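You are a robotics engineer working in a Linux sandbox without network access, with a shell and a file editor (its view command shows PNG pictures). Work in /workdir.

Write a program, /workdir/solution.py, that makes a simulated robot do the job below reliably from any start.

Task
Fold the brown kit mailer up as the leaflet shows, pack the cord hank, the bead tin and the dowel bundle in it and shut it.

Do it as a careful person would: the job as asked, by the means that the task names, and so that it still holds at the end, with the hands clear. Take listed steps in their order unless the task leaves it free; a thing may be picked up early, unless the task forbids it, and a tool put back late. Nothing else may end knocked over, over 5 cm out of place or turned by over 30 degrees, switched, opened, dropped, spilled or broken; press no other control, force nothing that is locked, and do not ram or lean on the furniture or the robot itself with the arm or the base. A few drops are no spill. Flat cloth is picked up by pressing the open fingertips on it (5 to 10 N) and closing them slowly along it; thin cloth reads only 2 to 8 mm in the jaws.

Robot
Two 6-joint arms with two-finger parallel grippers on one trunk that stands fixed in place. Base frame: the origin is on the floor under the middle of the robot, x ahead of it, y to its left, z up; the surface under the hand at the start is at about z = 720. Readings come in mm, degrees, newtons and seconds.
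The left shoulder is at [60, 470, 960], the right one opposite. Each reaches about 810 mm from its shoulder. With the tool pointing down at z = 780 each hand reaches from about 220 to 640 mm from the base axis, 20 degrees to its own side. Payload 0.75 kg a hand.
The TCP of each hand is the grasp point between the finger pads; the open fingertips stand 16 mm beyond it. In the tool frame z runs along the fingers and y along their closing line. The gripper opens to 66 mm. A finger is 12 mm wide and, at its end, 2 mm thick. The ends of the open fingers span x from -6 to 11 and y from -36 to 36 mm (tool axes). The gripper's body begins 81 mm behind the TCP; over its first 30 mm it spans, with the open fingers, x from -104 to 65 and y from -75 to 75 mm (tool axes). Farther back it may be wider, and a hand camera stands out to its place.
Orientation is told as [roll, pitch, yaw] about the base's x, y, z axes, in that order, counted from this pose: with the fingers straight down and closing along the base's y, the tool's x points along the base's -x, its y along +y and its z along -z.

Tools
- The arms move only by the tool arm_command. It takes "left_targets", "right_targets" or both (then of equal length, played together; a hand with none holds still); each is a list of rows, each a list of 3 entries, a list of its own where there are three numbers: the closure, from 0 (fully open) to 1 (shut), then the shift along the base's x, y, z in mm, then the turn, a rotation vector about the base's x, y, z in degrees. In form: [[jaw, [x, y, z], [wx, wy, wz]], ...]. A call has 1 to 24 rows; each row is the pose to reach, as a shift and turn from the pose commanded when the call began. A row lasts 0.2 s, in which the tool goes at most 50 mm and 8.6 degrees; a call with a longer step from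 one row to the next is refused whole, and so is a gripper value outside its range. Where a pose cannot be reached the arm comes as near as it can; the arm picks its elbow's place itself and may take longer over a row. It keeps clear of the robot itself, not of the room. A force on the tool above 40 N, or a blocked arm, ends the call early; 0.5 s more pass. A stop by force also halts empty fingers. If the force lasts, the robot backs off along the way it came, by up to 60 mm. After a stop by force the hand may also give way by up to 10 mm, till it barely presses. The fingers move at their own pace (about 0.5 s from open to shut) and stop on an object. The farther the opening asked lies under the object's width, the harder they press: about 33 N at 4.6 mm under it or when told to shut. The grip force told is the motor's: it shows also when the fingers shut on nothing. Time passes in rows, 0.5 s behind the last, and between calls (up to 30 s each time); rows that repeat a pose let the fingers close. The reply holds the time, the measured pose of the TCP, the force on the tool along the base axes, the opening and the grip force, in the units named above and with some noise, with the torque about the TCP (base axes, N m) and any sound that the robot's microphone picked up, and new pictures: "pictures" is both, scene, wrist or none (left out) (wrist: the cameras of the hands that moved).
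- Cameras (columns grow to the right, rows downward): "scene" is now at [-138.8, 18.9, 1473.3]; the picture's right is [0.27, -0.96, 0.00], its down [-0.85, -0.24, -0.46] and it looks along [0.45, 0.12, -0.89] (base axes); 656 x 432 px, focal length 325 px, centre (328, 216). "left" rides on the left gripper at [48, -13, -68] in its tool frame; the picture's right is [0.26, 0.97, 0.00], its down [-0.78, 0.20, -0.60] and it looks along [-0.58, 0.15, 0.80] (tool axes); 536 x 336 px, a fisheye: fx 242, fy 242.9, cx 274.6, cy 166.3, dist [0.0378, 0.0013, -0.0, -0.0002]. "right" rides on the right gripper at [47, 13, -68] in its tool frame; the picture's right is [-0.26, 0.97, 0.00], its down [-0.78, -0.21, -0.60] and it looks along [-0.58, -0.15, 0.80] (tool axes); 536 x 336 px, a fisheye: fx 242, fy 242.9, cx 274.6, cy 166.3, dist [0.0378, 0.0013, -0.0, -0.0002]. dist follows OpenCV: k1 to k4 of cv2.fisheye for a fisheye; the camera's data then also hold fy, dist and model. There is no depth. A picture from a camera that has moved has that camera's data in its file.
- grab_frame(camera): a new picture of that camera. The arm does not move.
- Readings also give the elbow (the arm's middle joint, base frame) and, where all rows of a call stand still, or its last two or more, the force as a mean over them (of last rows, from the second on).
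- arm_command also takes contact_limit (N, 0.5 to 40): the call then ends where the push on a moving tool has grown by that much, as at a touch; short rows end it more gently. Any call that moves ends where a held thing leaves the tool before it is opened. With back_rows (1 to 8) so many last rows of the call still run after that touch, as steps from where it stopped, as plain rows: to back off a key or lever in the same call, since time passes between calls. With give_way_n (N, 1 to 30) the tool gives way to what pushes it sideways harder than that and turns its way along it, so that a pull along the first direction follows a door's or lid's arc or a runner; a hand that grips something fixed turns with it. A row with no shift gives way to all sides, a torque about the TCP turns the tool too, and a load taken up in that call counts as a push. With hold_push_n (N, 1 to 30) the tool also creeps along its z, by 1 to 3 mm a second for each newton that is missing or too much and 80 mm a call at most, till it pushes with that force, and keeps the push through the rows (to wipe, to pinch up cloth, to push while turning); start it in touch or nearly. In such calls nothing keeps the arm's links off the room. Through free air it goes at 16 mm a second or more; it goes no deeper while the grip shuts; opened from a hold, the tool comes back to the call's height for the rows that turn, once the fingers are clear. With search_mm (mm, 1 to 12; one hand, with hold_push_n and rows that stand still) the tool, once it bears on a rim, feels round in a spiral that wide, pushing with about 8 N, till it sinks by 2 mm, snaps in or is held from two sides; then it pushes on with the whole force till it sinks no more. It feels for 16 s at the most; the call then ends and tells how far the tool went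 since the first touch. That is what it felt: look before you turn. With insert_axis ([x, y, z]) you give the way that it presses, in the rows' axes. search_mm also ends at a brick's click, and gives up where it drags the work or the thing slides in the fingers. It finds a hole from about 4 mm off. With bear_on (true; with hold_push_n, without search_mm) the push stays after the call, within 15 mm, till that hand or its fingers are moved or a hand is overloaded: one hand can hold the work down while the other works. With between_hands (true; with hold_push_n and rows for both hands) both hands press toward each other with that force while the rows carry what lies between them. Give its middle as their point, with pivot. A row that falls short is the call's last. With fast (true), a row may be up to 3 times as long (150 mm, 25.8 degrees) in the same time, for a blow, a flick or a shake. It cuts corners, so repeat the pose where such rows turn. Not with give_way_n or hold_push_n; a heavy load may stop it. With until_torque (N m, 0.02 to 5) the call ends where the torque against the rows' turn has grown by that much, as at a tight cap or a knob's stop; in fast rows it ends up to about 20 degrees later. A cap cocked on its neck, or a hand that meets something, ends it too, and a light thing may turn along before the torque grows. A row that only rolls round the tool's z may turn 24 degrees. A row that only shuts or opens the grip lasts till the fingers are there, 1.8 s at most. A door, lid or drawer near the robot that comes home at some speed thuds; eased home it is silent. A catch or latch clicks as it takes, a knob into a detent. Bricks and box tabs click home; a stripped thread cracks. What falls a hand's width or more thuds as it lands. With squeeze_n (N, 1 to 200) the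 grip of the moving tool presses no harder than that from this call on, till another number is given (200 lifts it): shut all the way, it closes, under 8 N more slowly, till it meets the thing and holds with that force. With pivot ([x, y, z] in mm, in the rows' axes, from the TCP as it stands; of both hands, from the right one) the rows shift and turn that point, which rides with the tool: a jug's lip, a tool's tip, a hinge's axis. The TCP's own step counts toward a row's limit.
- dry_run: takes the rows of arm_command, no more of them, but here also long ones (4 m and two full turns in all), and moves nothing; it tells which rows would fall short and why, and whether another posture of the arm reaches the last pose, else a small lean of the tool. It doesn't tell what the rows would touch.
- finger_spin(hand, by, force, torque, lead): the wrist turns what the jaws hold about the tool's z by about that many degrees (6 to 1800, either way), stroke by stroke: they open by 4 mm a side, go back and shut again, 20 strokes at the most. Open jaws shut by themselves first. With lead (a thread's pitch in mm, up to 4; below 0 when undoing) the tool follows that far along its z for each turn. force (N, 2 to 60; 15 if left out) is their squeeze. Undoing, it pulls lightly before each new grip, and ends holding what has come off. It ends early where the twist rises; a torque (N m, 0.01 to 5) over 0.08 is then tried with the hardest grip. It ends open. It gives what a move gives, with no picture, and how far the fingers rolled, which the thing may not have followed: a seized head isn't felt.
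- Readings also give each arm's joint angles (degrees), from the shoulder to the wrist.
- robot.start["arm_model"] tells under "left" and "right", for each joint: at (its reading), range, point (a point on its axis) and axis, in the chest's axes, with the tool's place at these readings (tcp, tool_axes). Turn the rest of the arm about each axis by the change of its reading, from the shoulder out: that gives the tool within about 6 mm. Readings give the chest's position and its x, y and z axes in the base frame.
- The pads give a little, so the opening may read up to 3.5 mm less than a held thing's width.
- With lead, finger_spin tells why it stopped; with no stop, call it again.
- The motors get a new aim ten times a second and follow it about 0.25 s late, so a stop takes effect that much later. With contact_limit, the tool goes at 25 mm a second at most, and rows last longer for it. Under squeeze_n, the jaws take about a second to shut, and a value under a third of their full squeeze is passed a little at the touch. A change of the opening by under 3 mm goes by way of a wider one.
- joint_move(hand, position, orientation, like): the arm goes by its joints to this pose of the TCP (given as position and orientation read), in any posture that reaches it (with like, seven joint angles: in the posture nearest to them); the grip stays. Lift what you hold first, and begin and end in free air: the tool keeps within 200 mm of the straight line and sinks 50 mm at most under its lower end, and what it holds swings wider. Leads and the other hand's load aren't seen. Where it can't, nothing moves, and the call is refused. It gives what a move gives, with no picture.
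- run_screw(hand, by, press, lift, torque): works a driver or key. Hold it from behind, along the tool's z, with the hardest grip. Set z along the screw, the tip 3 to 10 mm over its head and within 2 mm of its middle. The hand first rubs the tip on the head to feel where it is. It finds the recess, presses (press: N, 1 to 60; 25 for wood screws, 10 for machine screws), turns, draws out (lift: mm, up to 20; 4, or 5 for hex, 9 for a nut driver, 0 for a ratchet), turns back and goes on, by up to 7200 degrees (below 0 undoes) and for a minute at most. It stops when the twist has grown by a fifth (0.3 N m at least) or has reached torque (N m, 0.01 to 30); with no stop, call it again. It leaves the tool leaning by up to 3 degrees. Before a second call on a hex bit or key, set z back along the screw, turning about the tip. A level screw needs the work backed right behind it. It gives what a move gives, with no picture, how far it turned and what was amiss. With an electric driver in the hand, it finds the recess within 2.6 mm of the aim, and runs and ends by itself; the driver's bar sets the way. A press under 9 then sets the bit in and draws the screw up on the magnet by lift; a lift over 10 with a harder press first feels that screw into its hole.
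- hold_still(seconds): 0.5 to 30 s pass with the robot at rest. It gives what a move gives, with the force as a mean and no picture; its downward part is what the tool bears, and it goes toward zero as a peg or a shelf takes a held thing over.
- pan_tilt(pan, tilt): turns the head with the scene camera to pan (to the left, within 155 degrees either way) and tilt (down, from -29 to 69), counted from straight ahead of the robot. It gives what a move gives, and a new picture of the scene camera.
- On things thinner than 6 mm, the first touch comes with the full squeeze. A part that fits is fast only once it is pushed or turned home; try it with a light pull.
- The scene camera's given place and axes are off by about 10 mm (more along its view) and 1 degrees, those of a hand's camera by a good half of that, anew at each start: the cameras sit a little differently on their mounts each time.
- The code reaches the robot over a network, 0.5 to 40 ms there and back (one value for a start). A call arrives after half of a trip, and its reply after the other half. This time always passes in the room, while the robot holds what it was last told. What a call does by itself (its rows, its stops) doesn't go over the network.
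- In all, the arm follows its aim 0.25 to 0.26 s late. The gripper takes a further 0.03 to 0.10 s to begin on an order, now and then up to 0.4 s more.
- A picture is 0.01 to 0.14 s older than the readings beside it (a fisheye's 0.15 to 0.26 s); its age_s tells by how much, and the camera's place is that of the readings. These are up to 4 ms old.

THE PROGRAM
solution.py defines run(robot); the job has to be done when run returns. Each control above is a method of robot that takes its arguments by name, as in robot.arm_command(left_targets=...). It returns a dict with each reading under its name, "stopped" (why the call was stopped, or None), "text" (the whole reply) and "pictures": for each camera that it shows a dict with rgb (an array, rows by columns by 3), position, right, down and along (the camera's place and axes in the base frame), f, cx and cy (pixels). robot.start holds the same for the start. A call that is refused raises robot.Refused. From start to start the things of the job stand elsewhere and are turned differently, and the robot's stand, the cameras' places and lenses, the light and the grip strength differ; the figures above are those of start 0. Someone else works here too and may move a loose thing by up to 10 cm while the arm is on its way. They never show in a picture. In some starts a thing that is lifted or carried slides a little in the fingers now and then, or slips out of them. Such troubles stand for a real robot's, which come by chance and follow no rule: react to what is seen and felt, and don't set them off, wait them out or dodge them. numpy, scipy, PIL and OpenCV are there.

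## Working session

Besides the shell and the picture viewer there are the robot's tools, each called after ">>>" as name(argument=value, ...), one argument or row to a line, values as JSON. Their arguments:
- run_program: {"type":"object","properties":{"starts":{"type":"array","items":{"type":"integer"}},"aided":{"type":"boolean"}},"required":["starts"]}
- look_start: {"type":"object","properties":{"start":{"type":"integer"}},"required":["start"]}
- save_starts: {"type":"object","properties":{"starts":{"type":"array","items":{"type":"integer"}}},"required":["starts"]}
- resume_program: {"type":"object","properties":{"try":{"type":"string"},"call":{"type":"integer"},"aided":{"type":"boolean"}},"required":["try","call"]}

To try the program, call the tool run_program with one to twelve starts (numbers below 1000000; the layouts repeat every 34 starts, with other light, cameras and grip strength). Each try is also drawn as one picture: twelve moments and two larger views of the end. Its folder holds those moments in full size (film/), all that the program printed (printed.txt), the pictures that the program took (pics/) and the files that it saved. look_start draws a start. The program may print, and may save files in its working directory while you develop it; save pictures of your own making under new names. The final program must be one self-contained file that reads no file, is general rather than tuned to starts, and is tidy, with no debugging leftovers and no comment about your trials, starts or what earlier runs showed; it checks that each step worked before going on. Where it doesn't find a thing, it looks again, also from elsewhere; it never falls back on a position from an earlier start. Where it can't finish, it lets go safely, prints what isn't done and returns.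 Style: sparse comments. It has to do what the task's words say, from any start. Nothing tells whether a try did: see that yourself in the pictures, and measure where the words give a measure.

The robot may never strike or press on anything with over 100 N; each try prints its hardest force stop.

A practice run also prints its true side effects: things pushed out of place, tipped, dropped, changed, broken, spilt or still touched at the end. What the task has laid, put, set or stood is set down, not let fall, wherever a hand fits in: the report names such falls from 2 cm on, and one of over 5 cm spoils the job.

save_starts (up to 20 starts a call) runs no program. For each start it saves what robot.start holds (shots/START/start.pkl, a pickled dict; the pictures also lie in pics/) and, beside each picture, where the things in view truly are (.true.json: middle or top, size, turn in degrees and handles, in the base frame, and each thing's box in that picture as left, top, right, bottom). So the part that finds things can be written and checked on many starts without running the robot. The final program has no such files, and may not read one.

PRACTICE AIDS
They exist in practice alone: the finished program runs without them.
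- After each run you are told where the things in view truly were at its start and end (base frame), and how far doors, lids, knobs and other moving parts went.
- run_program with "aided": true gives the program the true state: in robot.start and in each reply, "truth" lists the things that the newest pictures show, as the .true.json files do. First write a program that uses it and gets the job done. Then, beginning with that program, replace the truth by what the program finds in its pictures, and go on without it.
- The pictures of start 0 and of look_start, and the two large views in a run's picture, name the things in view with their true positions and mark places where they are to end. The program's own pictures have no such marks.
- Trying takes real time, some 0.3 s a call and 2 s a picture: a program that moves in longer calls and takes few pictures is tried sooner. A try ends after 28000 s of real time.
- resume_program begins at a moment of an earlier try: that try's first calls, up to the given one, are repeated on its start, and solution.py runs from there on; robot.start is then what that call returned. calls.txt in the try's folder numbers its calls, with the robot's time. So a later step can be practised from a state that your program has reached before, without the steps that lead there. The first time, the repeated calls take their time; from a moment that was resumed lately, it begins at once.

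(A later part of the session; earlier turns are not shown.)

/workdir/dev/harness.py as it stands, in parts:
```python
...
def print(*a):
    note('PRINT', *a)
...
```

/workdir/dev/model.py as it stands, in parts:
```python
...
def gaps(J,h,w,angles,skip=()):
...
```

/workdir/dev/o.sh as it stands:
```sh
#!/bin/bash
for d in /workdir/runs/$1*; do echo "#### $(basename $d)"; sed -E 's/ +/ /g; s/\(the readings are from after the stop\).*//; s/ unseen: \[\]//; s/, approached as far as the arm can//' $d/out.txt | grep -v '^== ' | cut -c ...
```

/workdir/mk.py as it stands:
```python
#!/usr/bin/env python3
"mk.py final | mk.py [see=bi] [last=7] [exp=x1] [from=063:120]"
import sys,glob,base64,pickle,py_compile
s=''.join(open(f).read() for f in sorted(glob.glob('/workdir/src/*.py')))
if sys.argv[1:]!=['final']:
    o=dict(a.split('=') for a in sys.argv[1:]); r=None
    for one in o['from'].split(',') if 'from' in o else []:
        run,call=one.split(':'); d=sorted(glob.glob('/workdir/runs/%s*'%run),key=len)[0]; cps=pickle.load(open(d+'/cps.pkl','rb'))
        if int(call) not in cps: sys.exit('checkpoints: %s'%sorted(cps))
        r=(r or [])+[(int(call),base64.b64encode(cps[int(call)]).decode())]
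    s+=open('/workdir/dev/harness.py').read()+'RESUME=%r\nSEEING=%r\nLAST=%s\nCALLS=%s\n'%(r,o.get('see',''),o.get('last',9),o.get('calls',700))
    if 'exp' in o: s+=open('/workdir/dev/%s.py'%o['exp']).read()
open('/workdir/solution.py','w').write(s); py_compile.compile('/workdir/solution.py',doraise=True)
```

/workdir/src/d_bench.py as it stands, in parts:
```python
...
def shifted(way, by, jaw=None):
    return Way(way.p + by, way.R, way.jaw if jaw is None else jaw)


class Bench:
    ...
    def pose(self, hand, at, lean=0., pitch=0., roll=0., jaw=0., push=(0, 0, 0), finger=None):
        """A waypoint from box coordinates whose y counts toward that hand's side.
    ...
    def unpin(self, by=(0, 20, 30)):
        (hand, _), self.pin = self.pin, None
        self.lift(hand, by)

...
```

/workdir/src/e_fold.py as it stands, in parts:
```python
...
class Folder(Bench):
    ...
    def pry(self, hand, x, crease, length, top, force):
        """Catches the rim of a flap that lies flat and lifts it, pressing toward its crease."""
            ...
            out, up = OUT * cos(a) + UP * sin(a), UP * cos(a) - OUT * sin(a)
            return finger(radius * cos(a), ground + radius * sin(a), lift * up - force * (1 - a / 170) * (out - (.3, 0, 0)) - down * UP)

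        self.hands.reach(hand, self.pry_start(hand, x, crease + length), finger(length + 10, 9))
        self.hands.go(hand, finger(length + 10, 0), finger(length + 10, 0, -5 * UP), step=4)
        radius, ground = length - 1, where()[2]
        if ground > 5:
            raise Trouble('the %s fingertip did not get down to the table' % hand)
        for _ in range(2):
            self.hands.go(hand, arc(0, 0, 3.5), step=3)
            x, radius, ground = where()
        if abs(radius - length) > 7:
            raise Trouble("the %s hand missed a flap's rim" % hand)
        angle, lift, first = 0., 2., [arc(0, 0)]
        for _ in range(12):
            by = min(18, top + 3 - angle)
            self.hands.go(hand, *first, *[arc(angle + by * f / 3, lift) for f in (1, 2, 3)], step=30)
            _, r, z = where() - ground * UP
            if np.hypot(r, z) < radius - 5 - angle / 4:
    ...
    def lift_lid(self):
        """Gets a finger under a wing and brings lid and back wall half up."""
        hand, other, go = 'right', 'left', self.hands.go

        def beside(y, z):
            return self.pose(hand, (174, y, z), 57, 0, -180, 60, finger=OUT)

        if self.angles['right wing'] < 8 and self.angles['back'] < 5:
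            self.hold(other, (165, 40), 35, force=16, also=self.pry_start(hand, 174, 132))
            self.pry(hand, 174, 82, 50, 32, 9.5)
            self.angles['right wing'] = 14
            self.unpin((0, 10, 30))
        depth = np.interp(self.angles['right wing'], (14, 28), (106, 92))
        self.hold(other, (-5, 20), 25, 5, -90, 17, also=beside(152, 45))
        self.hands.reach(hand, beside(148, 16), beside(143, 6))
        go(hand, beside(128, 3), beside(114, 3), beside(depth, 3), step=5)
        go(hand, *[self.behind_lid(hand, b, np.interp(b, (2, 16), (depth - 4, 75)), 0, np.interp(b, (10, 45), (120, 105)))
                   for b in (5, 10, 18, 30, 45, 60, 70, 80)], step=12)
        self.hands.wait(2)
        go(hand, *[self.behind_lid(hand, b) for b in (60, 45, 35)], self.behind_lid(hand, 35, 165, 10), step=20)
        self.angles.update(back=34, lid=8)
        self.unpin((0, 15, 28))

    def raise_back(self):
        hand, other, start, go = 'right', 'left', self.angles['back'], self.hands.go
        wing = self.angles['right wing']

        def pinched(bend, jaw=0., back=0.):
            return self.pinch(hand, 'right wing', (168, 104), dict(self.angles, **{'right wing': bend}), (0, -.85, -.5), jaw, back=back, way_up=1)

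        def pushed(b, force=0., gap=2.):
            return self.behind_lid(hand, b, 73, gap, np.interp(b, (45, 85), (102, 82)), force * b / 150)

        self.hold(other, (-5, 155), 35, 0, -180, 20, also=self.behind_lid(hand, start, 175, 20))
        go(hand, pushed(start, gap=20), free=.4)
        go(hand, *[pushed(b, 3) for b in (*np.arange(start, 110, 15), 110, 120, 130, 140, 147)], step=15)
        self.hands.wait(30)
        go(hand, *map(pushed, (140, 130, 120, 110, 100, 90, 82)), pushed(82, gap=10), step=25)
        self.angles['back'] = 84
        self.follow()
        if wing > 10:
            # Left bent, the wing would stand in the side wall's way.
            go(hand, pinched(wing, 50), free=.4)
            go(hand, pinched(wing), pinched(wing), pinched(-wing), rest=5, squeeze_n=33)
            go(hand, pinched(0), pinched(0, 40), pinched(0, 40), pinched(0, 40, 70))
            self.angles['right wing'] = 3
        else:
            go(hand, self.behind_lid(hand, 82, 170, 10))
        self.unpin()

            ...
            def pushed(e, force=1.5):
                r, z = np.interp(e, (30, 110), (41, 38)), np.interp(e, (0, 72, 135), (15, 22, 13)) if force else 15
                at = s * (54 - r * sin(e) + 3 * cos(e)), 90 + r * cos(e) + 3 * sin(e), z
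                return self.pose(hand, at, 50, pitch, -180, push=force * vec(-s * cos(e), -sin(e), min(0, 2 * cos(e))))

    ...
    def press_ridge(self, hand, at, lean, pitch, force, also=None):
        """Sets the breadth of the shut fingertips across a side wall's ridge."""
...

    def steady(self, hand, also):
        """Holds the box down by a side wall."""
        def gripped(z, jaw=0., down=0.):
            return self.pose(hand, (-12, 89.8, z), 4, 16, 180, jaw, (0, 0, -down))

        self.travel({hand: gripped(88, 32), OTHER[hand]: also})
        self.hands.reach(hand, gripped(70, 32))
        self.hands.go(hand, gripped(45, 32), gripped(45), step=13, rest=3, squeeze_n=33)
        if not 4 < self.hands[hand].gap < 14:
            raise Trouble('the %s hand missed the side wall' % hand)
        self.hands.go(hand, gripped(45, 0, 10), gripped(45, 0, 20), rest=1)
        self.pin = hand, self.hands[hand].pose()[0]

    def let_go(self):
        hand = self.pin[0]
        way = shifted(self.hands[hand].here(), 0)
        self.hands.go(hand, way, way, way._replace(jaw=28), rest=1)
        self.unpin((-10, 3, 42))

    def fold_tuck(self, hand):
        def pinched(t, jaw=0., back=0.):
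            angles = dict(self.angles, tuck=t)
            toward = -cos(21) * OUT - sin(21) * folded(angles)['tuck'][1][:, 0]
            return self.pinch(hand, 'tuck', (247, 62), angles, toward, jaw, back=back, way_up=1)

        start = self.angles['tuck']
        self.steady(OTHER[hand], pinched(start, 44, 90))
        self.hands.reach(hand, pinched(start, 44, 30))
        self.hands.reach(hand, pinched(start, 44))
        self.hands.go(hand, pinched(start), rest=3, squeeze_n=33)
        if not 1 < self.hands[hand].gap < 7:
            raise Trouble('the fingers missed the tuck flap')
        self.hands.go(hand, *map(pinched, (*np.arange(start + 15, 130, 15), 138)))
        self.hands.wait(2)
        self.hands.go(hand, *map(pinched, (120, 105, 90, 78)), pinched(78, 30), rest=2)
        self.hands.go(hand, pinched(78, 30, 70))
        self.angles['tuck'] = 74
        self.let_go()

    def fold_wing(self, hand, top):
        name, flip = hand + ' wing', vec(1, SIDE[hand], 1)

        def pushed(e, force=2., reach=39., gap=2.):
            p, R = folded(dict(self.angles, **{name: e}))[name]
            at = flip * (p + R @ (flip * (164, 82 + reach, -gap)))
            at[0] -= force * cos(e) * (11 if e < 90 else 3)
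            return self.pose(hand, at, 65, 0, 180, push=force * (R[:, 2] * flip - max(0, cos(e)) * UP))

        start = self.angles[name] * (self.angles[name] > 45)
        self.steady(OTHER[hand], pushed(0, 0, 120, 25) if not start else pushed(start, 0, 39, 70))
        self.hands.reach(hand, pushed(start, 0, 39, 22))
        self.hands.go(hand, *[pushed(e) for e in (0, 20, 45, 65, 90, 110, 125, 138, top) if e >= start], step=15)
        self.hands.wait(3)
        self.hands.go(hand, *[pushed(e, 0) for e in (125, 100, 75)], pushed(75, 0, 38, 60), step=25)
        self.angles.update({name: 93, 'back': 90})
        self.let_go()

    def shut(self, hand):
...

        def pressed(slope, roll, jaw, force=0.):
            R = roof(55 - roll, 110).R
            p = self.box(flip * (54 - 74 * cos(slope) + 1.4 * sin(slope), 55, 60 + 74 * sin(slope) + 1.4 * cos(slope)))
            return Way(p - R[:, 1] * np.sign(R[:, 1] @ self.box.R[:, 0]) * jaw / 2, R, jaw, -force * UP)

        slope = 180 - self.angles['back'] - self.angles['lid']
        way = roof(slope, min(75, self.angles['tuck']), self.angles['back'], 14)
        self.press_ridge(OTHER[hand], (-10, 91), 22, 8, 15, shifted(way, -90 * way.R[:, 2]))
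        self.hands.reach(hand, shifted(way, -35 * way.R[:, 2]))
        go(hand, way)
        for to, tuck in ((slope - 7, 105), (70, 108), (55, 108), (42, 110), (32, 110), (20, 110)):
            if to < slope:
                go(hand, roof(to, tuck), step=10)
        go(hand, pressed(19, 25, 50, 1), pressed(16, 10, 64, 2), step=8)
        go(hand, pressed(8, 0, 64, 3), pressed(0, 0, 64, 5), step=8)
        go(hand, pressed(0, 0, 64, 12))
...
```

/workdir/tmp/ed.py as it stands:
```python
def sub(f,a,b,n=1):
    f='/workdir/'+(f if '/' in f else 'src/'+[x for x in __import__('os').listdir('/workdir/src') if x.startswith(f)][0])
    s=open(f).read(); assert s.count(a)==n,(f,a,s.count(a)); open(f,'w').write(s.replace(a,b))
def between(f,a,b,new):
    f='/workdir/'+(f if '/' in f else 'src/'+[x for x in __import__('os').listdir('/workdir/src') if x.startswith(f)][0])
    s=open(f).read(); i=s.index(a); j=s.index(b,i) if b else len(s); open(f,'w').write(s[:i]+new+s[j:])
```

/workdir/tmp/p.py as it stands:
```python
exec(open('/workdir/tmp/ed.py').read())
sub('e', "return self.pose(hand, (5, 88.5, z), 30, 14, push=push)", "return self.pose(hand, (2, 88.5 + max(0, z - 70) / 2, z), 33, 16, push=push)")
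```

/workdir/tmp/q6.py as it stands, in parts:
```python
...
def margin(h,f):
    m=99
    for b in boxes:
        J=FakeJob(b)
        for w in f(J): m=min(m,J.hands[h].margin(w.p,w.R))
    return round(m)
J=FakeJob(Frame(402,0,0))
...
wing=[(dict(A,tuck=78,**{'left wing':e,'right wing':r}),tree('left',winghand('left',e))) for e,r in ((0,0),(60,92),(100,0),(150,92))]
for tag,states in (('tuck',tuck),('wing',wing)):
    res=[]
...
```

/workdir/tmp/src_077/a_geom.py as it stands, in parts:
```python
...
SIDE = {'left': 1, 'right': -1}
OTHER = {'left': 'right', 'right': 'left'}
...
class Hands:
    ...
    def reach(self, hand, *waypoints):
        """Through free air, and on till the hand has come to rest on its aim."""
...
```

```bash
cd /workdir; cat > dev/c.sh <<'E'
#!/bin/bash
/workdir/dev/o.sh $1 ${2:-150} | grep -v -E 'held thing left|click|[0-9] place |calibrated|pegs' | sed -E 's/ true \[[^]]*\]//' | tr '\n' ';' | sed 's/####/\n##/g'; echo
E
chmod +x dev/c.sh; dev/c.sh 078; python3 dev/lg.py 078_start9 392 410 'lW|B|Lid|Tk'
```

```text
## 078_start15; 52; 77 B=34 Lid=8 rW=16; 87;103 B=84 Lid=6 lBE=-6 rBE=-6 rW=-2 unseen: ['B'];125 F=48 Lid=0 rFE=21;140 F=86 lFE=-6 rFE=-2;161 F=83 B=72 rFE=92 rBE=89;183 F=82 B=74 lFE=92 lBE=85;199 F=87 B=85;216 rO=0 rT=4 rI=10;230 rO=49 rT=52 rI=12;258 rFE=89 rO=90 rT=81 rI=98;266 rO=90 rT=90 rI=89;282 lO=0 lT=5 lI=6;296 lBE=91 lO=49 lT=51 lI=8;323 lFE=89 lO=90 lT=80 lI=100;331 lO=90 lT=89 lI=90;345;358;372;390 B=85 Lid=1 Tk=77 rT=92 rI=87;404 B=90 Lid=-3 lW=-1 unseen: ['B'];418 B=90 Lid=-2 lW=3 unseen: ['B'];432 B=85 Lid=-3 lW=5;447 B=90 Lid=-6 lW=-2 unseen: ['B'];GAVE UP could not fold the left wing;
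## 078_start23; 50;PRINT lift the lid: a flap slid off the right fingertip; 64 B=-0 Lid=0 rW=4; 89 B=34 Lid=8 rW=18; 99;115 B=84 Lid=6 lBE=-8 rBE=-8 rW=-3 unseen: ['B'];137 F=47 Lid=0 rFE=22;152 F=80 lFE=-1 rFE=9;167 F=86 lFE=-7 rFE=-3;189 F=83 B=78 rFE=90 rBE=87;210 F=83 B=81 lFE=88 lBE=88;225 F=87 B=85;241 rO=0 rT=-0 rI=4;257 rO=0 rT=2 rI=13;271 rO=49 rT=52 rI=15;294 rBE=89 rO=90 rT=84 rI=96;302 rO=90 rT=88 rI=91;318 lO=-0 lT=3 lI=12;332 lO=49 lT=53 lI=14;362 lO=90 lT=82 lI=97;370 lO=90 lT=89 lI=91;383;397;410;429 B=86 Lid=1 Tk=77 rT=95 rI=86;443 B=86 Lid=-1 lW=-1;457 B=90 Lid=-4 lW=-1 unseen: ['B'];471 B=86 Lid=-3 lW=-1;485 B=86 Lid=-5 lW=-3;GAVE UP could not fold the left wing;
## 078_start30; 43; 53; 77 B=32 Lid=8 rW=11; 87;103 B=84 Lid=7 lBE=-7 rBE=-7 rW=-1 unseen: ['B'];126 F=40 B=82 Lid=0 rFE=22;141 F=81 lFE=-1 rFE=6;158 F=87 lFE=-9 rFE=-2;179 F=83 B=79 rFE=84 rBE=88;199 F=84 B=81 lFE=90 lBE=86;214 F=87 B=86;232 rO=0 rT=6 rI=8;247 rO=48 rT=48 rI=9;266 rFE=89 rO=90 rT=84 rI=95;274 rO=90 rT=90 rI=90;290 lO=0 lT=10 lI=2;304 lO=49 lT=53 lI=4;323 lBE=89 lO=90 lT=81 lI=98;331 lO=90 lT=89 lI=91;344;357;372;392 B=86 Lid=0 Tk=77 rT=92 rI=87;406 B=86 Lid=-1 lW=92 rT=95;421 B=86 Lid=-1 rW=-2;436 B=86 Lid=-1 rW=-2;452 B=86 Lid=-1 rW=-2;467 B=85 Lid=-6 rW=-2;GAVE UP could not fold the right wing;
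## 078_start32; 49; 58;PRINT lift the lid: a flap slid off the right fingertip; 71 B=-0 Lid=0 rW=3; 95 B=35 Lid=8 rW=15;105;121 B=84 Lid=4 lBE=-7 rBE=-7 rW=-2 unseen: ['B'];143 F=48 Lid=1 rFE=20;158 F=84 lFE=-1 rFE=-2;180 F=80 B=79 rFE=92 rBE=87;202 F=81 B=74 lFE=89 lBE=85;217 F=84 B=85;234 rO=0 rT=11 rI=4;248 rO=49 rT=50 rI=5;268 rFE=89 rBE=89 rO=90 rT=81 rI=98;277 rO=90 rT=89 rI=91;295 lO=0 lT=4 lI=11;309 lBE=91 lO=49 lT=50 lI=12;340 lO=90 lT=84 lI=96;348 lO=90 lT=88 lI=91;361;374;387;404 B=85 Lid=1 Tk=76 rT=91 rI=88;418 B=85 Lid=-3 lW=-1;432 B=90 Lid=-4 lW=-1 unseen: ['B'];446 B=90 Lid=-2 lW=-1 unseen: ['B'];460 B=90 Lid=-1 lW=-1 unseen: ['B'];GAVE UP could not fold the left wing;
## 078_start4; 49;PRINT lift the lid: a flap slid off the right fingertip; 64 B=-0 Lid=0 rW=5; 87 B=32 Lid=8 rW=22; 97;113 B=84 Lid=6 lBE=-7 rBE=-7 rW=-3 unseen: ['B'];134 F=45 Lid=0 rFE=20;149 F=85 lFE=-1 rFE=-2;168 F=82 B=80 rFE=88 rBE=88;190 F=82 B=80 lFE=89 lBE=85;205 F=85 B=86;222 rO=0 rT=9 rI=6;236 rO=49 rT=52 rI=7;254 rO=90 rT=81 rI=98;262 rO=90 rT=89 rI=90;278 lO=0 lT=12 lI=2;292 lO=49 lT=52 lI=3;312 lBE=89 lO=90 lT=81 lI=98;322 lO=90 lT=90 lI=89;335;348;362;373;392 B=85 Lid=1 Tk=76;406 B=85 Lid=-1 lW=-1;420 B=85 Lid=-4 lW=-2;434 B=85 Lid=-4 lW=-2;448 B=85 Lid=-6 lW=-2;GAVE UP could not fold the left wing;
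## 078_start9; 40;PRINT lift the lid: a flap slid off the right fingertip; 53 B=-0 Lid=0 rW=7; 77 B=31 Lid=8 rW=20; 87;103 B=84 Lid=6 lBE=-8 rBE=-8 rW=-3 unseen: ['B'];126 F=47 Lid=0 rFE=20;141 F=85 lFE=-1 rFE=-2;163 F=82 B=72 rFE=89 rBE=86;185 F=82 B=74 lFE=90 lBE=85;200 F=85 B=86;217 rO=0 rT=1 rI=11;231 rO=50 rT=51 rI=14;249 rBE=89 rO=90 rT=82 rI=97;257 rO=90 rT=88 rI=91;273 lO=0 lT=4 lI=12;287 lBE=90 lO=49 lT=52 lI=14;307 lO=90 lT=82 lI=97;316 lO=90 lT=89 lI=90;329;341;355;373 B=85 Lid=1 Tk=77 rT=92 rI=87;387 B=90 Lid=-3 lW=-1 unseen: ['B'];401 B=85 Lid=-3 lW=1;416 B=85 Lid=-4 lW=-2;430 B=90 Lid=-6 lW=-2 unseen: ['B'];GAVE UP could not fold the left wing;
392 steady:1168 R(-13 -92 43.9)e(-1 -2 -1)f(1 1 27)g9 box 394 21 724 0/1 B=85 lW=-1 Lid=-1 Tk=77
393 fold_wing:1208 L(79 120 109.7)e(-1 -1 -1)f(-6 3 4)g0 box 394 21 724 0/2 B=85 lW=-1
394 fold_wing:1209 L(44 54 113.1)e(5 4 1)f(-7 4 4)g0 box 394 21 725 0/2 lW=-5 Lid=-3 Tk=77
395 fold_wing:1210 L(45 53 113.2)e(5 4 1)f(-6 4 4)g0 R(-13 -93 43.5)e(-1 -3 -2)f(1 1 27)g9 box 394 21 725 -1/2 lW=-4 Lid=-3 Tk=77
396 fold_wing:1211 L(39 153 113.2)e(3 1 1)f(7 -3 -6)g0 box 394 21 725 -1/2
397 let_go:1174 R(-12 -89 45.9)e(0 0 1)f(2 2 -5)g28 box 394 21 721 -1/0 B=85
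398 unpin:734 R(-22 -94 85.1)e(-0 -1 -2)f(5 8 -6)g28 box 394 21 721 -1/0
399 travel:692 L(-38 136 145.3)e(37 -7 -32)f(8 -3 -5)g66 R(-73 -139 156.4)e(2 4 -21)f(7 6 -3)g66 box 394 21 721 -1/0
400 travel:692 L(-74 145 177.0)e(1 2 0)f(8 -5 -2)g66 R(-76 -143 175.7)e(-1 -0 -1)f(7 5 -2)g66 box 394 21 721 -1/0 Tk=77
401 look_down:757 box 394 21 721 -1/0 Tk=77
402 travel:692 L(2 152 143.9)e(-90 -50 37)f(-7 1 2)g0 R(-23 -104 96.6)e(-11 -14 9)f(-4 -6 2)g32 box 394 21 721 -1/0 Lid=-1 Tk=77
403 travel:692 L(93 203 107.1)e(1 1 -0)f(-7 1 4)g0 R(-11 -89 88.4)e(1 1 0)f(-3 -5 1)g32 box 394 21 721 -1/0 B=85 Lid=-1 Tk=77
404 steady:1164 R(-12 -90 69.8)e(-0 -0 -0)f(1 1 4)g32 box 394 21 721 -1/0 B=85 Lid=-1 Tk=77
405 steady:1165 R(-13 -90 44.0)e(-1 -0 -1)f(-1 -1 5)g9 box 395 23 723 -1/1 B=85 Lid=-1 Tk=77
406 steady:1168 R(-12 -91 44.2)e(-0 -1 -1)f(1 -0 27)g9 box 395 23 724 -1/1 B=85 Lid=-1 Tk=77
407 fold_wing:1208 L(88 118 108.4)e(-1 -3 1)f(-7 2 5)g0 box 395 23 724 -1/2 B=85
408 fold_wing:1208 L(91 122 107.6)e(2 1 -0)f(-7 1 4)g0 box 395 23 724 -1/2 B=85
409 fold_wing:1209 L(54 53 114.4)e(2 5 1)f(-9 5 3)g0 box 395 23 725 -1/2 lW=-15 Lid=-4 Tk=77
410 fold_wing:1210 L(54 52 114.3)e(3 4 1)f(-8 4 4)g0 R(-12 -92 44.3)e(0 -2 -1)f(0 -0 28)g9 box 396 23 725 -2/2 lW=-12 Lid=-4 Tk=77
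```

```bash
cd /workdir; python3 - <<'E'
import pickle,numpy as np
for run,a,b in (('078_start9',374,383),('078_start30',393,400)):
  for e in pickle.load(open('runs/%s/log.pkl'%run,'rb')):
    if a<=e['n']<=b:
        print(e['n'],e['where'][:2],e['box'].round(1),{h[0]:t[0].round(0).tolist() for h,t in e['tips'].items()},[(n[17:],t['centre'],t.get('now'),t.get('tilt')) for n,t in e['truth'].items() if 'left lid wing' in n or n=='brown kit mailer'])
E
head -1 runs/078_start9/out.txt; grep calibrated runs/078*/out.txt
```

```text
374 ['travel:692', 'steady:1163'] [399.4  25.3   1. ] {'l': [-4.0, 153.0, 142.0], 'r': [-24.0, -104.0, 97.0]} [('', [393.0, 19.0, 721.0], None, 0), ('left lid wing', [455.0, 122.0, 832.0], -1.4, None)]
375 ['travel:692', 'steady:1163'] [399.4  25.3   1. ] {'l': [89.0, 202.0, 110.0], 'r': [-11.0, -89.0, 88.0]} [('', [393.0, 19.0, 721.0], None, 0), ('left lid wing', [455.0, 122.0, 832.0], -1.4, None)]
376 ['reach:260', 'steady:1164'] [399.4  25.3   1. ] {'l': [89.0, 202.0, 110.0], 'r': [-12.0, -91.0, 69.0]} [('', [393.0, 19.0, 721.0], None, 0), ('left lid wing', [455.0, 122.0, 832.0], -1.4, None)]
377 ['steady:1165', 'fold_wing:1207'] [399.4  25.3   1. ] {'l': [90.0, 202.0, 110.0], 'r': [-13.0, -90.0, 45.0]} [('', [393.0, 20.0, 723.0], None, 1), ('left lid wing', [456.0, 122.0, 835.0], -1.4, None)]
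378 ['steady:1168', 'fold_wing:1207'] [399.4  25.3   1. ] {'l': [90.0, 202.0, 110.0], 'r': [-12.0, -91.0, 45.0]} [('', [393.0, 20.0, 724.0], None, 1), ('left lid wing', [456.0, 120.0, 837.0], -1.4, None)]
379 ['reach:260', 'fold_wing:1208'] [399.4  25.3   1. ] {'l': [84.0, 119.0, 110.0], 'r': [-12.0, -92.0, 45.0]} [('', [393.0, 20.0, 725.0], None, 2), ('left lid wing', [456.0, 119.0, 839.0], -1.4, None)]
380 ['fold_wing:1209', 'attempt:1407'] [399.4  25.3   1. ] {'l': [47.0, 53.0, 113.0], 'r': [-12.0, -92.0, 45.0]} [('', [393.0, 20.0, 725.0], None, 3), ('left lid wing', [462.0, 118.0, 840.0], -9.0, None)]
381 ['fold_wing:1210', 'attempt:1407'] [399.4  25.3   1. ] {'l': [48.0, 53.0, 113.0], 'r': [-12.0, -92.0, 45.0]} [('', [394.0, 20.0, 726.0], None, 3), ('left lid wing', [463.0, 117.0, 840.0], -7.8, None)]
382 ['fold_wing:1211', 'attempt:1407'] [399.4  25.3   1. ] {'l': [45.0, 153.0, 112.0], 'r': [-12.0, -92.0, 45.0]} [('', [394.0, 20.0, 725.0], None, 3), ('left lid wing', [460.0, 117.0, 840.0], -1.4, None)]
383 ['let_go:1174', 'fold_wing:1213'] [399.4  25.3   1. ] {'l': [43.0, 153.0, 112.0], 'r': [-12.0, -91.0, 45.0]} [('', [394.0, 20.0, 721.0], None, 0), ('left lid wing', [459.0, 123.0, 832.0], -1.4, None)]
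393 ['travel:692', 'steady:1163'] [404.8  21.7   2.3] {'l': [-4.0, 154.0, 141.0], 'r': [-28.0, -108.0, 99.0]} [('', [405.0, 20.0, 721.0], None, 0), ('left lid wing', [464.0, 126.0, 832.0], -1.4, None)]
394 ['travel:692', 'steady:1163'] [404.8  21.7   2.3] {'l': [90.0, 204.0, 107.0], 'r': [-12.0, -88.0, 89.0]} [('', [405.0, 20.0, 721.0], None, 0), ('left lid wing', [464.0, 126.0, 832.0], -1.4, None)]
395 ['reach:260', 'steady:1164'] [404.8  21.7   2.3] {'l': [90.0, 203.0, 108.0], 'r': [-12.0, -89.0, 72.0]} [('', [405.0, 20.0, 721.0], None, 0), ('left lid wing', [464.0, 126.0, 832.0], -1.4, None)]
396 ['steady:1165', 'fold_wing:1207'] [404.8  21.7   2.3] {'l': [90.0, 203.0, 108.0], 'r': [-12.0, -89.0, 45.0]} [('', [405.0, 22.0, 723.0], None, 1), ('left lid wing', [464.0, 126.0, 835.0], -1.4, None)]
397 ['steady:1168', 'fold_wing:1207'] [404.8  21.7   2.3] {'l': [90.0, 203.0, 108.0], 'r': [-12.0, -89.0, 44.0]} [('', [405.0, 22.0, 723.0], None, 1), ('left lid wing', [464.0, 125.0, 836.0], -1.4, None)]
398 ['reach:260', 'fold_wing:1208'] [404.8  21.7   2.3] {'l': [84.0, 120.0, 110.0], 'r': [-12.0, -90.0, 44.0]} [('', [405.0, 22.0, 724.0], None, 1), ('left lid wing', [464.0, 124.0, 837.0], -1.4, None)]
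399 ['fold_wing:1209', 'attempt:1407'] [404.8  21.7   2.3] {'l': [45.0, 52.0, 111.0], 'r': [-12.0, -90.0, 44.0]} [('', [404.0, 23.0, 726.0], None, 3), ('left lid wing', [461.0, 82.0, 840.0], 162.2, None)]
400 ['fold_wing:1210', 'attempt:1407'] [404.8  21.7   2.3] {'l': [46.0, 52.0, 111.0], 'r': [-12.0, -90.0, 44.0]} [('', [405.0, 22.0, 726.0], None, 3), ('left lid wing', [462.0, 81.0, 840.0], 160.5, None)]
== find the mailer and the things  call 0 clock 0 real 0
runs/078_start15/out.txt:calibrated [ 265.6 -134.4  -18. ] shift [ 2.6 -4.4 -0. ]
runs/078_start23/out.txt:calibrated [283.  140.2 -11.5] shift [1.  2.2 0.5]
runs/078_start30/out.txt:calibrated [299.8 157.7 -32.7] shift [-0.2  1.7  0.3]
runs/078_start32/out.txt:calibrated [338.3 -75.1  28.6] shift [ 5.3 -4.1 -1.4]
runs/078_start4/out.txt:calibrated [351.    1.6   8.8] shift [3.  3.6 0.8]
runs/078_start9/out.txt:calibrated [332.4  52.3   6. ] shift [6.4 6.3 1. ]
```

```bash
cd /workdir; for r in 078_start9:44:66 078_start4:53:75 078_start23:54:62 078_start32:62:69 078_start15:56:65; do IFS=: read a b c <<<$r; echo $a; python3 dev/lg.py $a $b $c 'rW|B|Lid' | grep pry | cut -c1-120; done
```

```text
078_start9
44 pry:876 R(174 -113 12.2)e(0 1 0)f(-4 -2 4)g56 box 330 19 722 -1/0
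45 pry:877 R(175 -113 2.2)e(1 1 -1)f(-2 -1 11)g56 box 330 19 722 -1/0
46 pry:882 R(175 -104 2.2)e(1 -1 -0)f(-16 -23 6)g58 box 330 19 722 0/0
47 pry:882 R(174 -104 2.1)e(0 0 -0)f(4 -5 3)g58 box 330 19 722 0/0
48 pry:889 R(177 -100 18.5)e(3 2 1)f(12 3 -7)g57 box 331 18 722 0/0 rW=20
49 pry:889 R(156 -71 29.2)e(-18 24 -2)f(-13 -12 1)g56 box 331 18 722 0/0 rW=7
57 pry:876 R(174 -116 10.9)e(-0 -2 -1)f(-11 -9 3)g56 box 331 18 722 0/0 rW=7
58 pry:877 R(175 -115 2.2)e(1 -1 -1)f(0 -0 11)g56 box 331 18 722 0/0 rW=7
59 pry:882 R(173 -103 2.1)e(-1 0 -0)f(-19 -24 7)g58 box 331 18 722 0/0 rW=7
60 pry:882 R(172 -103 1.8)e(0 -1 -0)f(20 6 -5)g58 box 331 18 722 0/0 rW=7
61 pry:889 R(173 -96 22.9)e(1 5 6)f(4 -3 -4)g57 box 331 18 722 1/0 rW=33
62 pry:889 R(173 -91 30.3)e(1 4 0)f(-5 -11 3)g56 box 331 18 722 1/0 rW=44
63 pry:896 R(172 -106 38.7)e(0 2 1)f(18 14 -4)g56 box 331 18 722 1/0 rW=19
078_start4
53 pry:876 R(173 -117 10.2)e(-1 -3 -2)f(-16 -10 4)g56 box 344 -5 722 3/0
54 pry:876 R(176 -114 12.9)e(2 1 1)f(-18 -13 3)g56 box 344 -5 722 3/0
55 pry:876 R(175 -113 11.9)e(1 2 -0)f(13 8 -6)g56 box 344 -5 722 3/0
56 pry:877 R(174 -114 2.3)e(-0 1 -1)f(14 8 11)g56 box 344 -5 722 3/0
57 pry:882 R(172 -106 2.5)e(-2 -2 0)f(-20 -23 8)g58 box 344 -5 722 3/0
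58 pry:882 R(172 -106 2.6)e(0 -0 -0)f(23 7 -7)g58 box 344 -5 722 3/0
59 pry:889 R(173 -103 20.1)e(1 1 2)f(0 -8 -6)g58 box 344 -6 722 3/0 rW=21
60 pry:889 R(154 -69 32.2)e(-18 28 -0)f(-17 -13 3)g56 box 344 -6 722 3/0 rW=5
68 pry:876 R(172 -114 11.7)e(-2 -0 -0)f(-11 -7 3)g56 box 344 -6 722 3/0 rW=5
69 pry:877 R(175 -113 2.3)e(1 1 -1)f(12 7 10)g56 box 344 -6 722 3/0 rW=5
70 pry:882 R(175 -104 2.5)e(1 -0 -0)f(-21 -24 7)g58 box 345 -6 722 3/0 rW=5
71 pry:882 R(175 -103 2.5)e(1 0 -0)f(-11 -17 7)g58 box 345 -6 722 3/0 rW=5
72 pry:889 R(178 -93 29.3)e(3 8 12)f(-4 -11 1)g58 box 346 -7 722 4/0 rW=38
73 pry:896 R(178 -115 28.4)e(3 0 3)f(19 12 -5)g56 box 346 -7 722 4/0 rW=22
078_start23
54 pry:876 R(175 -117 11.4)e(1 -3 -1)f(-7 -7 4)g56 box 306 25 722 -1/0
55 pry:876 R(173 -113 11.7)e(-1 1 -0)f(-11 -10 2)g56 box 306 25 722 -1/0
56 pry:877 R(173 -113 2.0)e(-1 2 -1)f(7 6 12)g56 box 306 25 722 -1/0
57 pry:882 R(174 -105 2.2)e(0 -1 -0)f(-17 -23 9)g58 box 307 25 722 -1/0
58 pry:882 R(174 -105 2.3)e(0 -0 -0)f(12 0 -3)g57 box 307 25 722 -1/0
59 pry:889 R(176 -102 18.7)e(2 1 1)f(0 -7 -5)g57 box 308 24 722 0/0 rW=20
60 pry:889 R(160 -76 32.6)e(-14 20 1)f(-11 -10 1)g56 box 308 24 722 0/0 rW=4
078_start32
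62 pry:876 R(173 -116 11.4)e(-1 -1 -1)f(-10 -7 3)g56 box 333 -30 722 3/0
63 pry:877 R(176 -114 2.3)e(2 0 -1)f(12 8 10)g56 box 333 -30 722 3/0
64 pry:882 R(173 -101 2.3)e(-1 2 -0)f(-16 -21 7)g58 box 333 -30 722 3/0
65 pry:882 R(173 -101 2.3)e(0 0 -0)f(8 -4 1)g58 box 333 -30 722 3/0
66 pry:889 R(175 -98 16.8)e(2 1 -0)f(0 -9 -7)g57 box 334 -30 722 4/0 rW=17
67 pry:889 R(160 -67 32.4)e(-12 26 3)f(-4 -3 -4)g56 box 334 -30 722 4/0 rW=3
078_start15
56 pry:876 R(173 -115 10.8)e(-1 -1 -1)f(-11 -6 3)g56 box 305 -34 722 1/0
57 pry:877 R(175 -114 1.6)e(1 0 -1)f(5 4 11)g56 box 305 -34 722 1/0
58 pry:882 R(175 -105 2.1)e(1 -2 0)f(-12 -19 8)g58 box 305 -34 722 1/0
59 pry:882 R(175 -105 2.2)e(1 0 -0)f(12 -1 1)g58 box 305 -34 722 1/0
60 pry:889 R(178 -102 16.8)e(3 0 -1)f(1 -9 -7)g57 box 306 -35 722 2/0 rW=17
61 pry:889 R(178 -95 32.0)e(3 0 1)f(0 -6 -4)g57 box 306 -35 722 2/0 rW=37
62 pry:896 R(177 -109 39.6)e(2 1 0)f(13 9 -5)g56 box 306 -35 722 2/0 rW=14
```

```bash
cd /workdir; cp src/e_fold.py tmp/e_grip.py; python3 - <<'E'
exec(open('/workdir/tmp/ed.py').read())
sub('e',"            self.pry(hand, 174, 82, 50, 32, 9.5)\n","            for _ in range(2):\n                self.pry(hand, 174, 82, 50, 18, 9.5)\n")
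sub('e',"if wing > 10:","if wing > 5:")
sub('e',"reach=39., gap=2.):","reach=35., gap=2.):")
sub('e',"(164, 82 + reach, -gap)","(166, 82 + reach, -gap)")
sub('e',"pushed(start, 0, 39, 70))\n        self.hands.reach(hand, pushed(start, 0, 39, 22))","pushed(start, 0, 35, 70))\n        self.hands.reach(hand, pushed(start, 0, 35, 24))")
between('e',"    def steady(","    def fold_tuck(",'''    def steady(self, hand, also, force=21.):
        self.press_ridge(hand, (-6, 90.5), 20, 14, force, also)

''')
sub('e',"self.let_go()","self.unpin()",2)
sub('e',"self.press_ridge(OTHER[hand], (-10, 91), 22, 8, 15, shifted(way, -90 * way.R[:, 2]))","self.steady(OTHER[hand], shifted(way, -90 * way.R[:, 2]), 16)")
E
cat > tmp/q8.py <<'E'
s=open('/workdir/tmp/q6.py').read(); exec(s[:s.index("for tag,states")])
W={'left wing':92,'right wing':92}
shut=[(dict(A,lid=l,tuck=t,**W),None) for l,t in ((0,78),(7,105),(25,108),(45,108),(70,108))]
for o in ((-6,20,14),(-10,22,8),(-12,20,12),(-6,16,16)):
    x,lean,pitch=o
    for h in SIDE:
      f=lambda J:[J.pose(h,(x,90.5,z),lean,pitch,-90) for z in (63,95)]
      print(o,h,margin(h,f),[[(lambda g:(round(g[0]),g[1]))(min(gaps(J,h,w,ang,[('f','outer'),('f','inner'),('f','top'),('f','ear')]) for ang,_ in st)) for st in (tuck,wing,shut)] for w in f(J)] if h=='right' else '')
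E
python3 tmp/q8.py; ./mk.py from=078_start9:355,078_start4:373,078_start32:387 calls=520
```

```text
(-6, 20, 14) left 8 
(-6, 20, 14) right 7 [[(6, 'cam/tuck'), (9, 'cam/tuck'), (3, 'f-/right wing')], [(13, 'cam/tuck'), (13, 'f+/right wing'), (3, 'f-/right wing')]]
(-10, 22, 8) left 12 
(-10, 22, 8) right 11 [[(2, 'cam/tuck'), (5, 'cam/tuck'), (3, 'f-/right wing')], [(9, 'cam/tuck'), (15, 'f+/right wing'), (3, 'f-/right wing')]]
(-12, 20, 12) left 9 
(-12, 20, 12) right 9 [[(8, 'cam/tuck'), (11, 'cam/tuck'), (3, 'f-/right wing')], [(16, 'cam/tuck'), (17, 'f+/right wing'), (3, 'f-/right wing')]]
(-6, 16, 16) left 8 
(-6, 16, 16) right 9 [[(7, 'cam/tuck'), (10, 'r+/right wing'), (2, 'r+/lid')], [(14, 'cam/tuck'), (13, 'f+/right wing'), (3, 'f-/right wing')]]
```

```bash
cd /workdir; sed -i 's/(-6, 90.5), 20, 14, force/(-13, 90.5), 23, 11, force/' src/e_fold.py; sed -i 's/^for o in .*/for o in ((-13,23,11),):/' tmp/q8.py; python3 tmp/q8.py; ./mk.py from=078_start9:355,078_start4:373,078_start32:387 calls=520
```

```text
(-13, 23, 11) left 7 
(-13, 23, 11) right 6 [[(9, 'cam/tuck'), (12, 'cam/tuck'), (3, 'f-/right wing')], [(17, 'cam/tuck'), (19, 'f+/right wing'), (3, 'f-/right wing')]]
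```

>>> resume_program(
  try="078_start9",
  call=355,
  aided=true,
)

```text
start 9: the program ran to its end; ended at 1062 s after 93 calls; force stops 0; side effects: none; picture: runs/079_start9/film.png
truly, at the start (base frame, mm): brown kit mailer middle [326.0, 46.0, 721.0], turned -85.0 degrees; cord hank middle [383.0, 362.0, 730.0], turned -64.0 degrees; brown kit mailer inside top [330.0, 47.0, 723.0], turned -85.0 degrees; bead tin middle [496.0, 369.0, 730.0], turned 176.0 degrees; dowel bundle middle [532.0, -147.0, 728.0], turned -83.0 degrees; yellow cord peg middle [377.0, 467.0, 730.0], turned -90.0 degrees; yellow swag cord middle [289.0, 535.0, 724.0]; green cord peg middle [542.0, 518.0, 730.0], turned -90.0 degrees; brown kit mailer left inner wall middle [309.0, 232.0, 721.0], turned to 0.0 degrees (shut 90.0, open 0.0); green swag cord middle [472.0, 560.0, 725.0]; yellow cord peg middle [377.0, 603.0, 730.0], turned -90.0 degrees; brown kit mailer left wall top middle [312.0, 201.0, 721.0], turned to 0.0 degrees (shut 90.0, open 0.0); brown kit mailer right front ear middle [256.0, -74.0, 721.0], turned to -0.0 degrees (shut 90.0, open 0.0); brown kit mailer front wall middle [244.0, 39.0, 721.0], turned to 0.0 degrees (shut 90.0, open 0.0); brown kit mailer left back ear middle [397.0, 167.0, 721.0], turned to 0.0 degrees (shut 90.0, open 0.0); brown kit mailer right outer wall middle [338.0, -76.0, 721.0], turned to -0.0 degrees (shut 90.0, open 0.0)
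truly, at the end (base frame, mm): brown kit mailer left wall top middle [388.0, 110.0, 780.0], turned to 88.6 degrees (shut 90.0, open 0.0); brown kit mailer right wall top middle [394.0, -70.0, 780.0], turned to 88.0 degrees (shut 90.0, open 0.0); brown kit mailer left front ear middle [354.0, 109.0, 752.0], turned to 89.4 degrees (shut 90.0, open 0.0); brown kit mailer right front ear middle [361.0, -71.0, 752.0], turned to 89.4 degrees (shut 90.0, open 0.0); brown kit mailer left lid wing middle [388.0, 101.0, 756.0], turned to 91.5 degrees (shut 90.0, open 0.0); brown kit mailer left outer wall middle [387.0, 113.0, 751.0], turned to 89.5 degrees (shut 90.0, open 0.0); brown kit mailer right lid wing middle [394.0, -62.0, 756.0], turned to 89.2 degrees (shut 90.0, open 0.0); brown kit mailer right outer wall middle [394.0, -74.0, 751.0], turned to 89.5 degrees (shut 90.0, open 0.0); brown kit mailer left inner wall middle [388.0, 106.0, 751.0], turned to 90.7 degrees (shut 90.0, open 0.0); brown kit mailer right inner wall middle [394.0, -66.0, 751.0], turned to 91.2 degrees (shut 90.0, open 0.0); brown kit mailer lid middle [391.0, 20.0, 777.0], turned to 91.2 degrees (shut 90.0, open 0.0); brown kit mailer front wall middle [334.0, 18.0, 750.0], turned to 83.8 degrees (shut 90.0, open 0.0); brown kit mailer tuck flap middle [339.0, 18.0, 749.0], turned to 88.3 degrees (shut 90.0, open 0.0); brown kit mailer back wall middle [444.0, 22.0, 751.0], turned to 91.3 degrees (shut 90.0, open 0.0); yellow cord peg middle [377.0, 467.0, 730.0], turned -90.0 degrees; yellow swag cord middle [289.0, 535.0, 724.0]
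truly, parts that move: brown kit mailer left inner wall turns from 90 (shut) to 0 (open) degrees: 0 at the start, 0 to 105.5 on the way, 90.7 at the end; brown kit mailer left wall top turns from 90 (shut) to 0 (open) degrees: 0 at the start, -0.6 to 96.3 on the way, 88.6 at the end; brown kit mailer right front ear turns from 90 (shut) to 0 (open) degrees: -0 at the start, -14.2 to 149.6 on the way, 89.4 at the end; brown kit mailer front wall turns from 90 (shut) to 0 (open) degrees: 0 at the start, 0 to 142.3 on the way, 83.8 at the end; brown kit mailer left back ear turns from 90 (shut) to 0 (open) degrees: 0 at the start, -19.9 to 143 on the way, 89.4 at the end; brown kit mailer right outer wall turns from 90 (shut) to 0 (open) degrees: -0 at the start, -1.1 to 90.8 on the way, 89.5 at the end; brown kit mailer left outer wall turns from 90 (shut) to 0 (open) degrees: -0 at the start, -0.7 to 90.5 on the way, 89.5 at the end; brown kit mailer right inner wall turns from 90 (shut) to 0 (open) degrees: 0 at the start, 0 to 104.7 on the way, 91.2 at the end
```

```bash
cd /workdir; ls runs | tail -2; dev/o.sh 079
```

```text
078_start9
079_start9
#### 079_start9
373 true [398.4 25.3 1. ] B=85 Lid=1 Tk=75
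386 true [398.4 25.3 1. ] B=90 Lid=-6 lW=87 unseen: ['B']
399 true [398.4 25.3 1. ] B=90 Lid=-4 lW=92 unseen: ['B']
412 true [399.4 25.3 1. ] B=90 Lid=-5 rW=84 unseen: ['B']
425 true [399.4 25.3 2. ] B=90 Lid=-4 rW=89 unseen: ['B']
448 true [397.4 26.3 3. ] Lid=91 Tk=88
== END call 448 clock 1062 real 288
```

```bash
cd /workdir; python3 dev/lg.py 079_start9 356 448 'lW|rW|B|Lid|Tk|F' | grep -v -E 'travel|look_down|unpin' | cut -c1-170
```

```text
358 press_ridge:1148 R(-13 -91 72.6)e(0 -1 1)f(1 0 4)g0 box 391 18 721 1/0 B=85 F=85 rW=-2
359 press_ridge:1149 R(-13 -91 61.1)e(-0 -0 -2)f(1 -0 14)g0 box 391 18 721 1/0 B=85 F=85 rW=-2
360 press_ridge:1153 R(-13 -91 61.2)e(0 -0 -2)f(2 2 27)g0 box 391 18 721 1/0 B=85 F=85 rW=-2
361 fold_tuck:1170 L(68 88 203.3)e(-2 -2 -1)f(-9 4 3)g44 box 391 18 722 1/0 B=85 F=85 rW=-2
362 fold_tuck:1170 L(73 91 203.9)e(2 1 -1)f(-8 2 2)g44 box 391 18 722 1/0 B=85 F=85 rW=-2
363 fold_tuck:1170 L(72 90 203.9)e(1 0 -1)f(11 -4 -6)g44 box 391 18 722 1/0 B=85 F=85 rW=-2
364 fold_tuck:1171 L(68 61 192.4)e(-2 -1 -1)f(-7 4 1)g44 box 391 18 722 1/0 B=85 F=85 rW=-2
365 fold_tuck:1172 L(70 61 191.9)e(-0 -1 -2)f(-8 4 2)g2 box 391 18 722 1/0 B=85 F=85 rW=-2
366 fold_tuck:1175 L(39 61 176.9)e(-7 -1 34)f(0 -0 5)g2 box 392 18 722 0/0 F=85 Lid=2 rW=-2 Tk=65
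367 fold_tuck:1175 L(44 61 144.6)e(-1 -1 2)f(-6 3 8)g2 box 392 18 722 0/0 lW=-3 Lid=1 rW=-2 Tk=135
368 fold_tuck:1176 L(45 61 144.4)e(-1 -1 2)f(-5 2 6)g2 R(-13 -91 60.9)e(0 -1 -2)f(1 1 28)g0 box 392 18 722 0/0 lW=-3 Lid=1 rW=-2 Tk=135
369 fold_tuck:1177 L(39 63 172.3)e(0 1 0)f(2 -2 -8)g30 box 392 18 722 0/0 F=85 lW=-1 Lid=1 rW=-2 Tk=75
370 fold_tuck:1178 L(17 127 178.5)e(3 -1 -1)f(6 -3 -7)g30 box 392 18 721 0/0 B=85 F=85 lW=-1 Lid=1 rW=-2
376 press_ridge:1148 R(-14 -92 71.1)e(-1 -1 -1)f(1 -0 4)g0 box 392 19 721 0/0 B=85 F=85 lW=-1 Lid=1 rW=-2 Tk=75
377 press_ridge:1149 R(-15 -92 61.1)e(-2 -2 -2)f(-1 -3 11)g0 box 392 19 721 0/0 B=85 F=85 lW=-1 Lid=1 rW=-2 Tk=75
378 press_ridge:1153 R(-15 -92 61.1)e(-2 -2 -2)f(2 2 26)g0 box 392 19 721 0/0 B=85 F=85 lW=-1 Lid=1 rW=-2 Tk=75
379 fold_wing:1193 L(87 118 112.0)e(-0 1 0)f(-7 2 4)g0 box 392 19 722 0/0 F=85 lW=-1 rW=-2
380 fold_wing:1194 L(46 55 115.6)e(0 1 1)f(-8 5 4)g0 box 391 19 722 1/0 lW=152 Lid=-6 rW=-2 Tk=75
381 fold_wing:1195 L(47 54 115.6)e(1 0 1)f(-7 5 4)g0 R(-15 -93 61.2)e(-2 -2 -2)f(0 -0 26)g0 box 392 19 722 0/0 lW=153 Lid=-6 rW=-2 Tk=75
382 fold_wing:1196 L(42 151 115.6)e(0 -0 1)f(7 -3 -7)g0 box 392 19 722 0/0 F=85 lW=87 rW=-2
389 press_ridge:1148 R(-13 -90 72.1)e(0 0 0)f(1 0 3)g0 box 392 19 721 0/0 F=85 lW=87 rW=-2
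390 press_ridge:1149 R(-14 -92 61.3)e(-1 -1 -2)f(0 -1 10)g0 box 392 19 722 0/0 F=85 lW=87 rW=-2
391 press_ridge:1153 R(-14 -92 61.4)e(-1 -1 -2)f(2 1 26)g0 box 392 19 722 0/0 F=85 lW=87 rW=-2
392 fold_wing:1193 L(26 109 117.4)e(-0 -1 1)f(-6 3 3)g0 box 392 19 722 0/0 lW=87 rW=-2
393 fold_wing:1194 L(46 53 115.7)e(0 -0 0)f(-8 4 4)g0 box 392 19 722 0/0 lW=155 Lid=-4 rW=-2 Tk=75
394 fold_wing:1195 L(47 53 115.9)e(1 -0 1)f(-8 4 3)g0 R(-14 -92 61.4)e(-1 -2 -2)f(2 1 27)g0 box 392 19 722 0/0 lW=155 Lid=-4 rW=-2 Tk=75
395 fold_wing:1196 L(40 152 116.1)e(1 1 1)f(8 -2 -7)g0 box 392 19 722 0/0 F=85 lW=92 rW=-2
402 press_ridge:1148 L(-14 91 73.0)e(-1 0 1)f(2 -1 4)g0 box 392 19 721 0/0 B=84 F=85 lW=92 Lid=-2 rW=-2 Tk=75
403 press_ridge:1149 L(-15 91 61.2)e(-2 0 -2)f(2 -1 12)g0 box 392 19 721 0/0 B=84 F=85 lW=92 Lid=-2 rW=-2 Tk=75
404 press_ridge:1153 L(-14 92 60.8)e(-1 1 -2)f(-0 1 24)g0 box 392 19 722 0/0 B=84 F=85 lW=92 Lid=-2 rW=-2 Tk=75
405 fold_wing:1193 R(82 -117 112.4)e(-1 -0 1)f(-7 -4 4)g0 box 392 19 722 0/0 F=85 lW=92 rW=-1
406 fold_wing:1194 R(43 -55 115.1)e(2 -0 0)f(-8 -6 4)g0 box 392 19 723 0/1 lW=92 Lid=-5 rW=149 Tk=75
407 fold_wing:1195 L(-14 92 61.1)e(-1 2 -2)f(-1 1 25)g0 R(44 -54 115.0)e(2 -0 0)f(-8 -5 4)g0 box 393 19 723 0/1 lW=92 Lid=-5 rW=149 Tk=75
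408 fold_wing:1196 R(40 -153 112.5)e(4 -1 -2)f(7 3 -7)g0 box 393 19 723 0/1 F=85 lW=92 rW=84
415 press_ridge:1148 L(-12 91 71.2)e(1 0 -1)f(2 0 4)g0 box 393 19 721 0/0 F=85 lW=92 rW=84
416 press_ridge:1149 L(-15 91 61.5)e(-2 0 -2)f(1 0 9)g0 box 393 19 721 0/0 F=85 lW=92 rW=84
417 press_ridge:1153 L(-15 92 61.2)e(-2 1 -2)f(5 -5 23)g0 box 393 19 722 0/1 F=85 lW=92 rW=84
418 fold_wing:1193 R(25 -109 115.1)e(-1 2 -1)f(-5 -3 4)g0 box 393 19 723 0/1 lW=92 rW=84
419 fold_wing:1194 R(44 -54 115.6)e(1 -1 1)f(-8 -4 5)g0 box 393 19 723 0/1 lW=92 Lid=-4 rW=152 Tk=75
420 fold_wing:1195 L(-15 93 61.0)e(-2 2 -2)f(4 -3 24)g0 R(46 -54 116.2)e(2 -1 1)f(-8 -5 4)g0 box 393 19 724 1/2 lW=92 Lid=-4 rW=152 Tk=75
421 fold_wing:1196 R(40 -153 113.7)e(3 -2 -1)f(8 4 -7)g0 box 393 19 724 1/2 F=85 lW=92 rW=89
428 press_ridge:1148 R(-12 -90 73.8)e(1 1 2)f(1 1 4)g0 box 393 19 721 1/0 B=85 F=85 lW=91 Lid=-1 rW=89 Tk=75
429 press_ridge:1149 R(-14 -92 61.0)e(-1 -1 -2)f(-0 0 13)g0 box 393 19 721 1/0 B=85 F=85 lW=91 Lid=-1 rW=89 Tk=75
430 press_ridge:1153 R(-13 -92 61.1)e(-0 -1 -2)f(1 0 21)g0 box 393 19 721 1/0 B=85 F=85 lW=91 Lid=-1 rW=89 Tk=75
431 shut:1220 L(58 84 164.5)e(-2 -2 1)f(0 0 4)g66 box 393 19 722 1/0 B=85 F=85 lW=91 Lid=-1 rW=89 Tk=75
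432 shut:1220 L(60 86 163.0)e(-0 0 -0)f(-9 3 2)g66 box 393 19 722 1/0 B=85 F=85 lW=91 Lid=-1 rW=89 Tk=75
433 shut:1221 L(47 56 152.2)e(1 1 -2)f(2 0 3)g66 box 393 19 722 1/0 F=85 lW=91 Lid=3 rW=89 Tk=75
434 shut:1224 L(40 57 149.9)e(5 2 6)f(10 -3 -2)g38 box 393 19 721 1/0 F=85 lW=91 Lid=9 rW=89 Tk=102
435 shut:1224 L(18 57 139.8)e(7 2 5)f(9 -4 -0)g41 box 393 19 721 1/0 F=85 lW=91 Lid=12 rW=89 Tk=113
436 shut:1224 L(1 57 127.0)e(7 2 6)f(8 -3 -3)g37 box 392 20 721 1/0 lW=91 Lid=26 rW=89 Tk=122
437 shut:1224 L(-13 56 112.2)e(5 1 7)f(2 1 2)g41 box 391 20 721 2/0 lW=91 Lid=38 rW=89 Tk=121
438 shut:1224 L(-22 55 94.8)e(3 0 3)f(3 -2 4)g37 box 391 20 721 2/0 lW=91 rW=89 Tk=126
439 shut:1224 L(-26 55 79.9)e(4 -0 5)f(1 1 10)g39 box 391 20 721 2/0 lW=92 rW=89 Tk=127
440 shut:1225 L(-39 56 82.7)e(9 1 7)f(1 -1 -0)g65 box 391 20 721 2/0 lW=92 rW=89 Tk=99
441 shut:1226 L(-50 56 62.4)e(2 1 1)f(-5 4 9)g64 box 391 20 721 2/0 lW=92 rW=89 Tk=88
442 shut:1227 L(-52 56 61.6)e(0 1 0)f(2 -2 14)g64 box 391 20 721 2/0 lW=92 rW=89 Tk=88
443 shut:1228 L(-53 56 61.3)e(-1 1 -0)f(1 -1 15)g64 R(-14 -91 60.9)e(-1 -1 -2)f(1 0 21)g0 box 391 20 721 2/0 lW=92 rW=89 Tk=88
444 shut:1230 L(-44 56 93.4)e(1 1 1)f(-1 -1 -6)g64 box 391 20 721 2/0 lW=92 Lid=91 rW=89
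```

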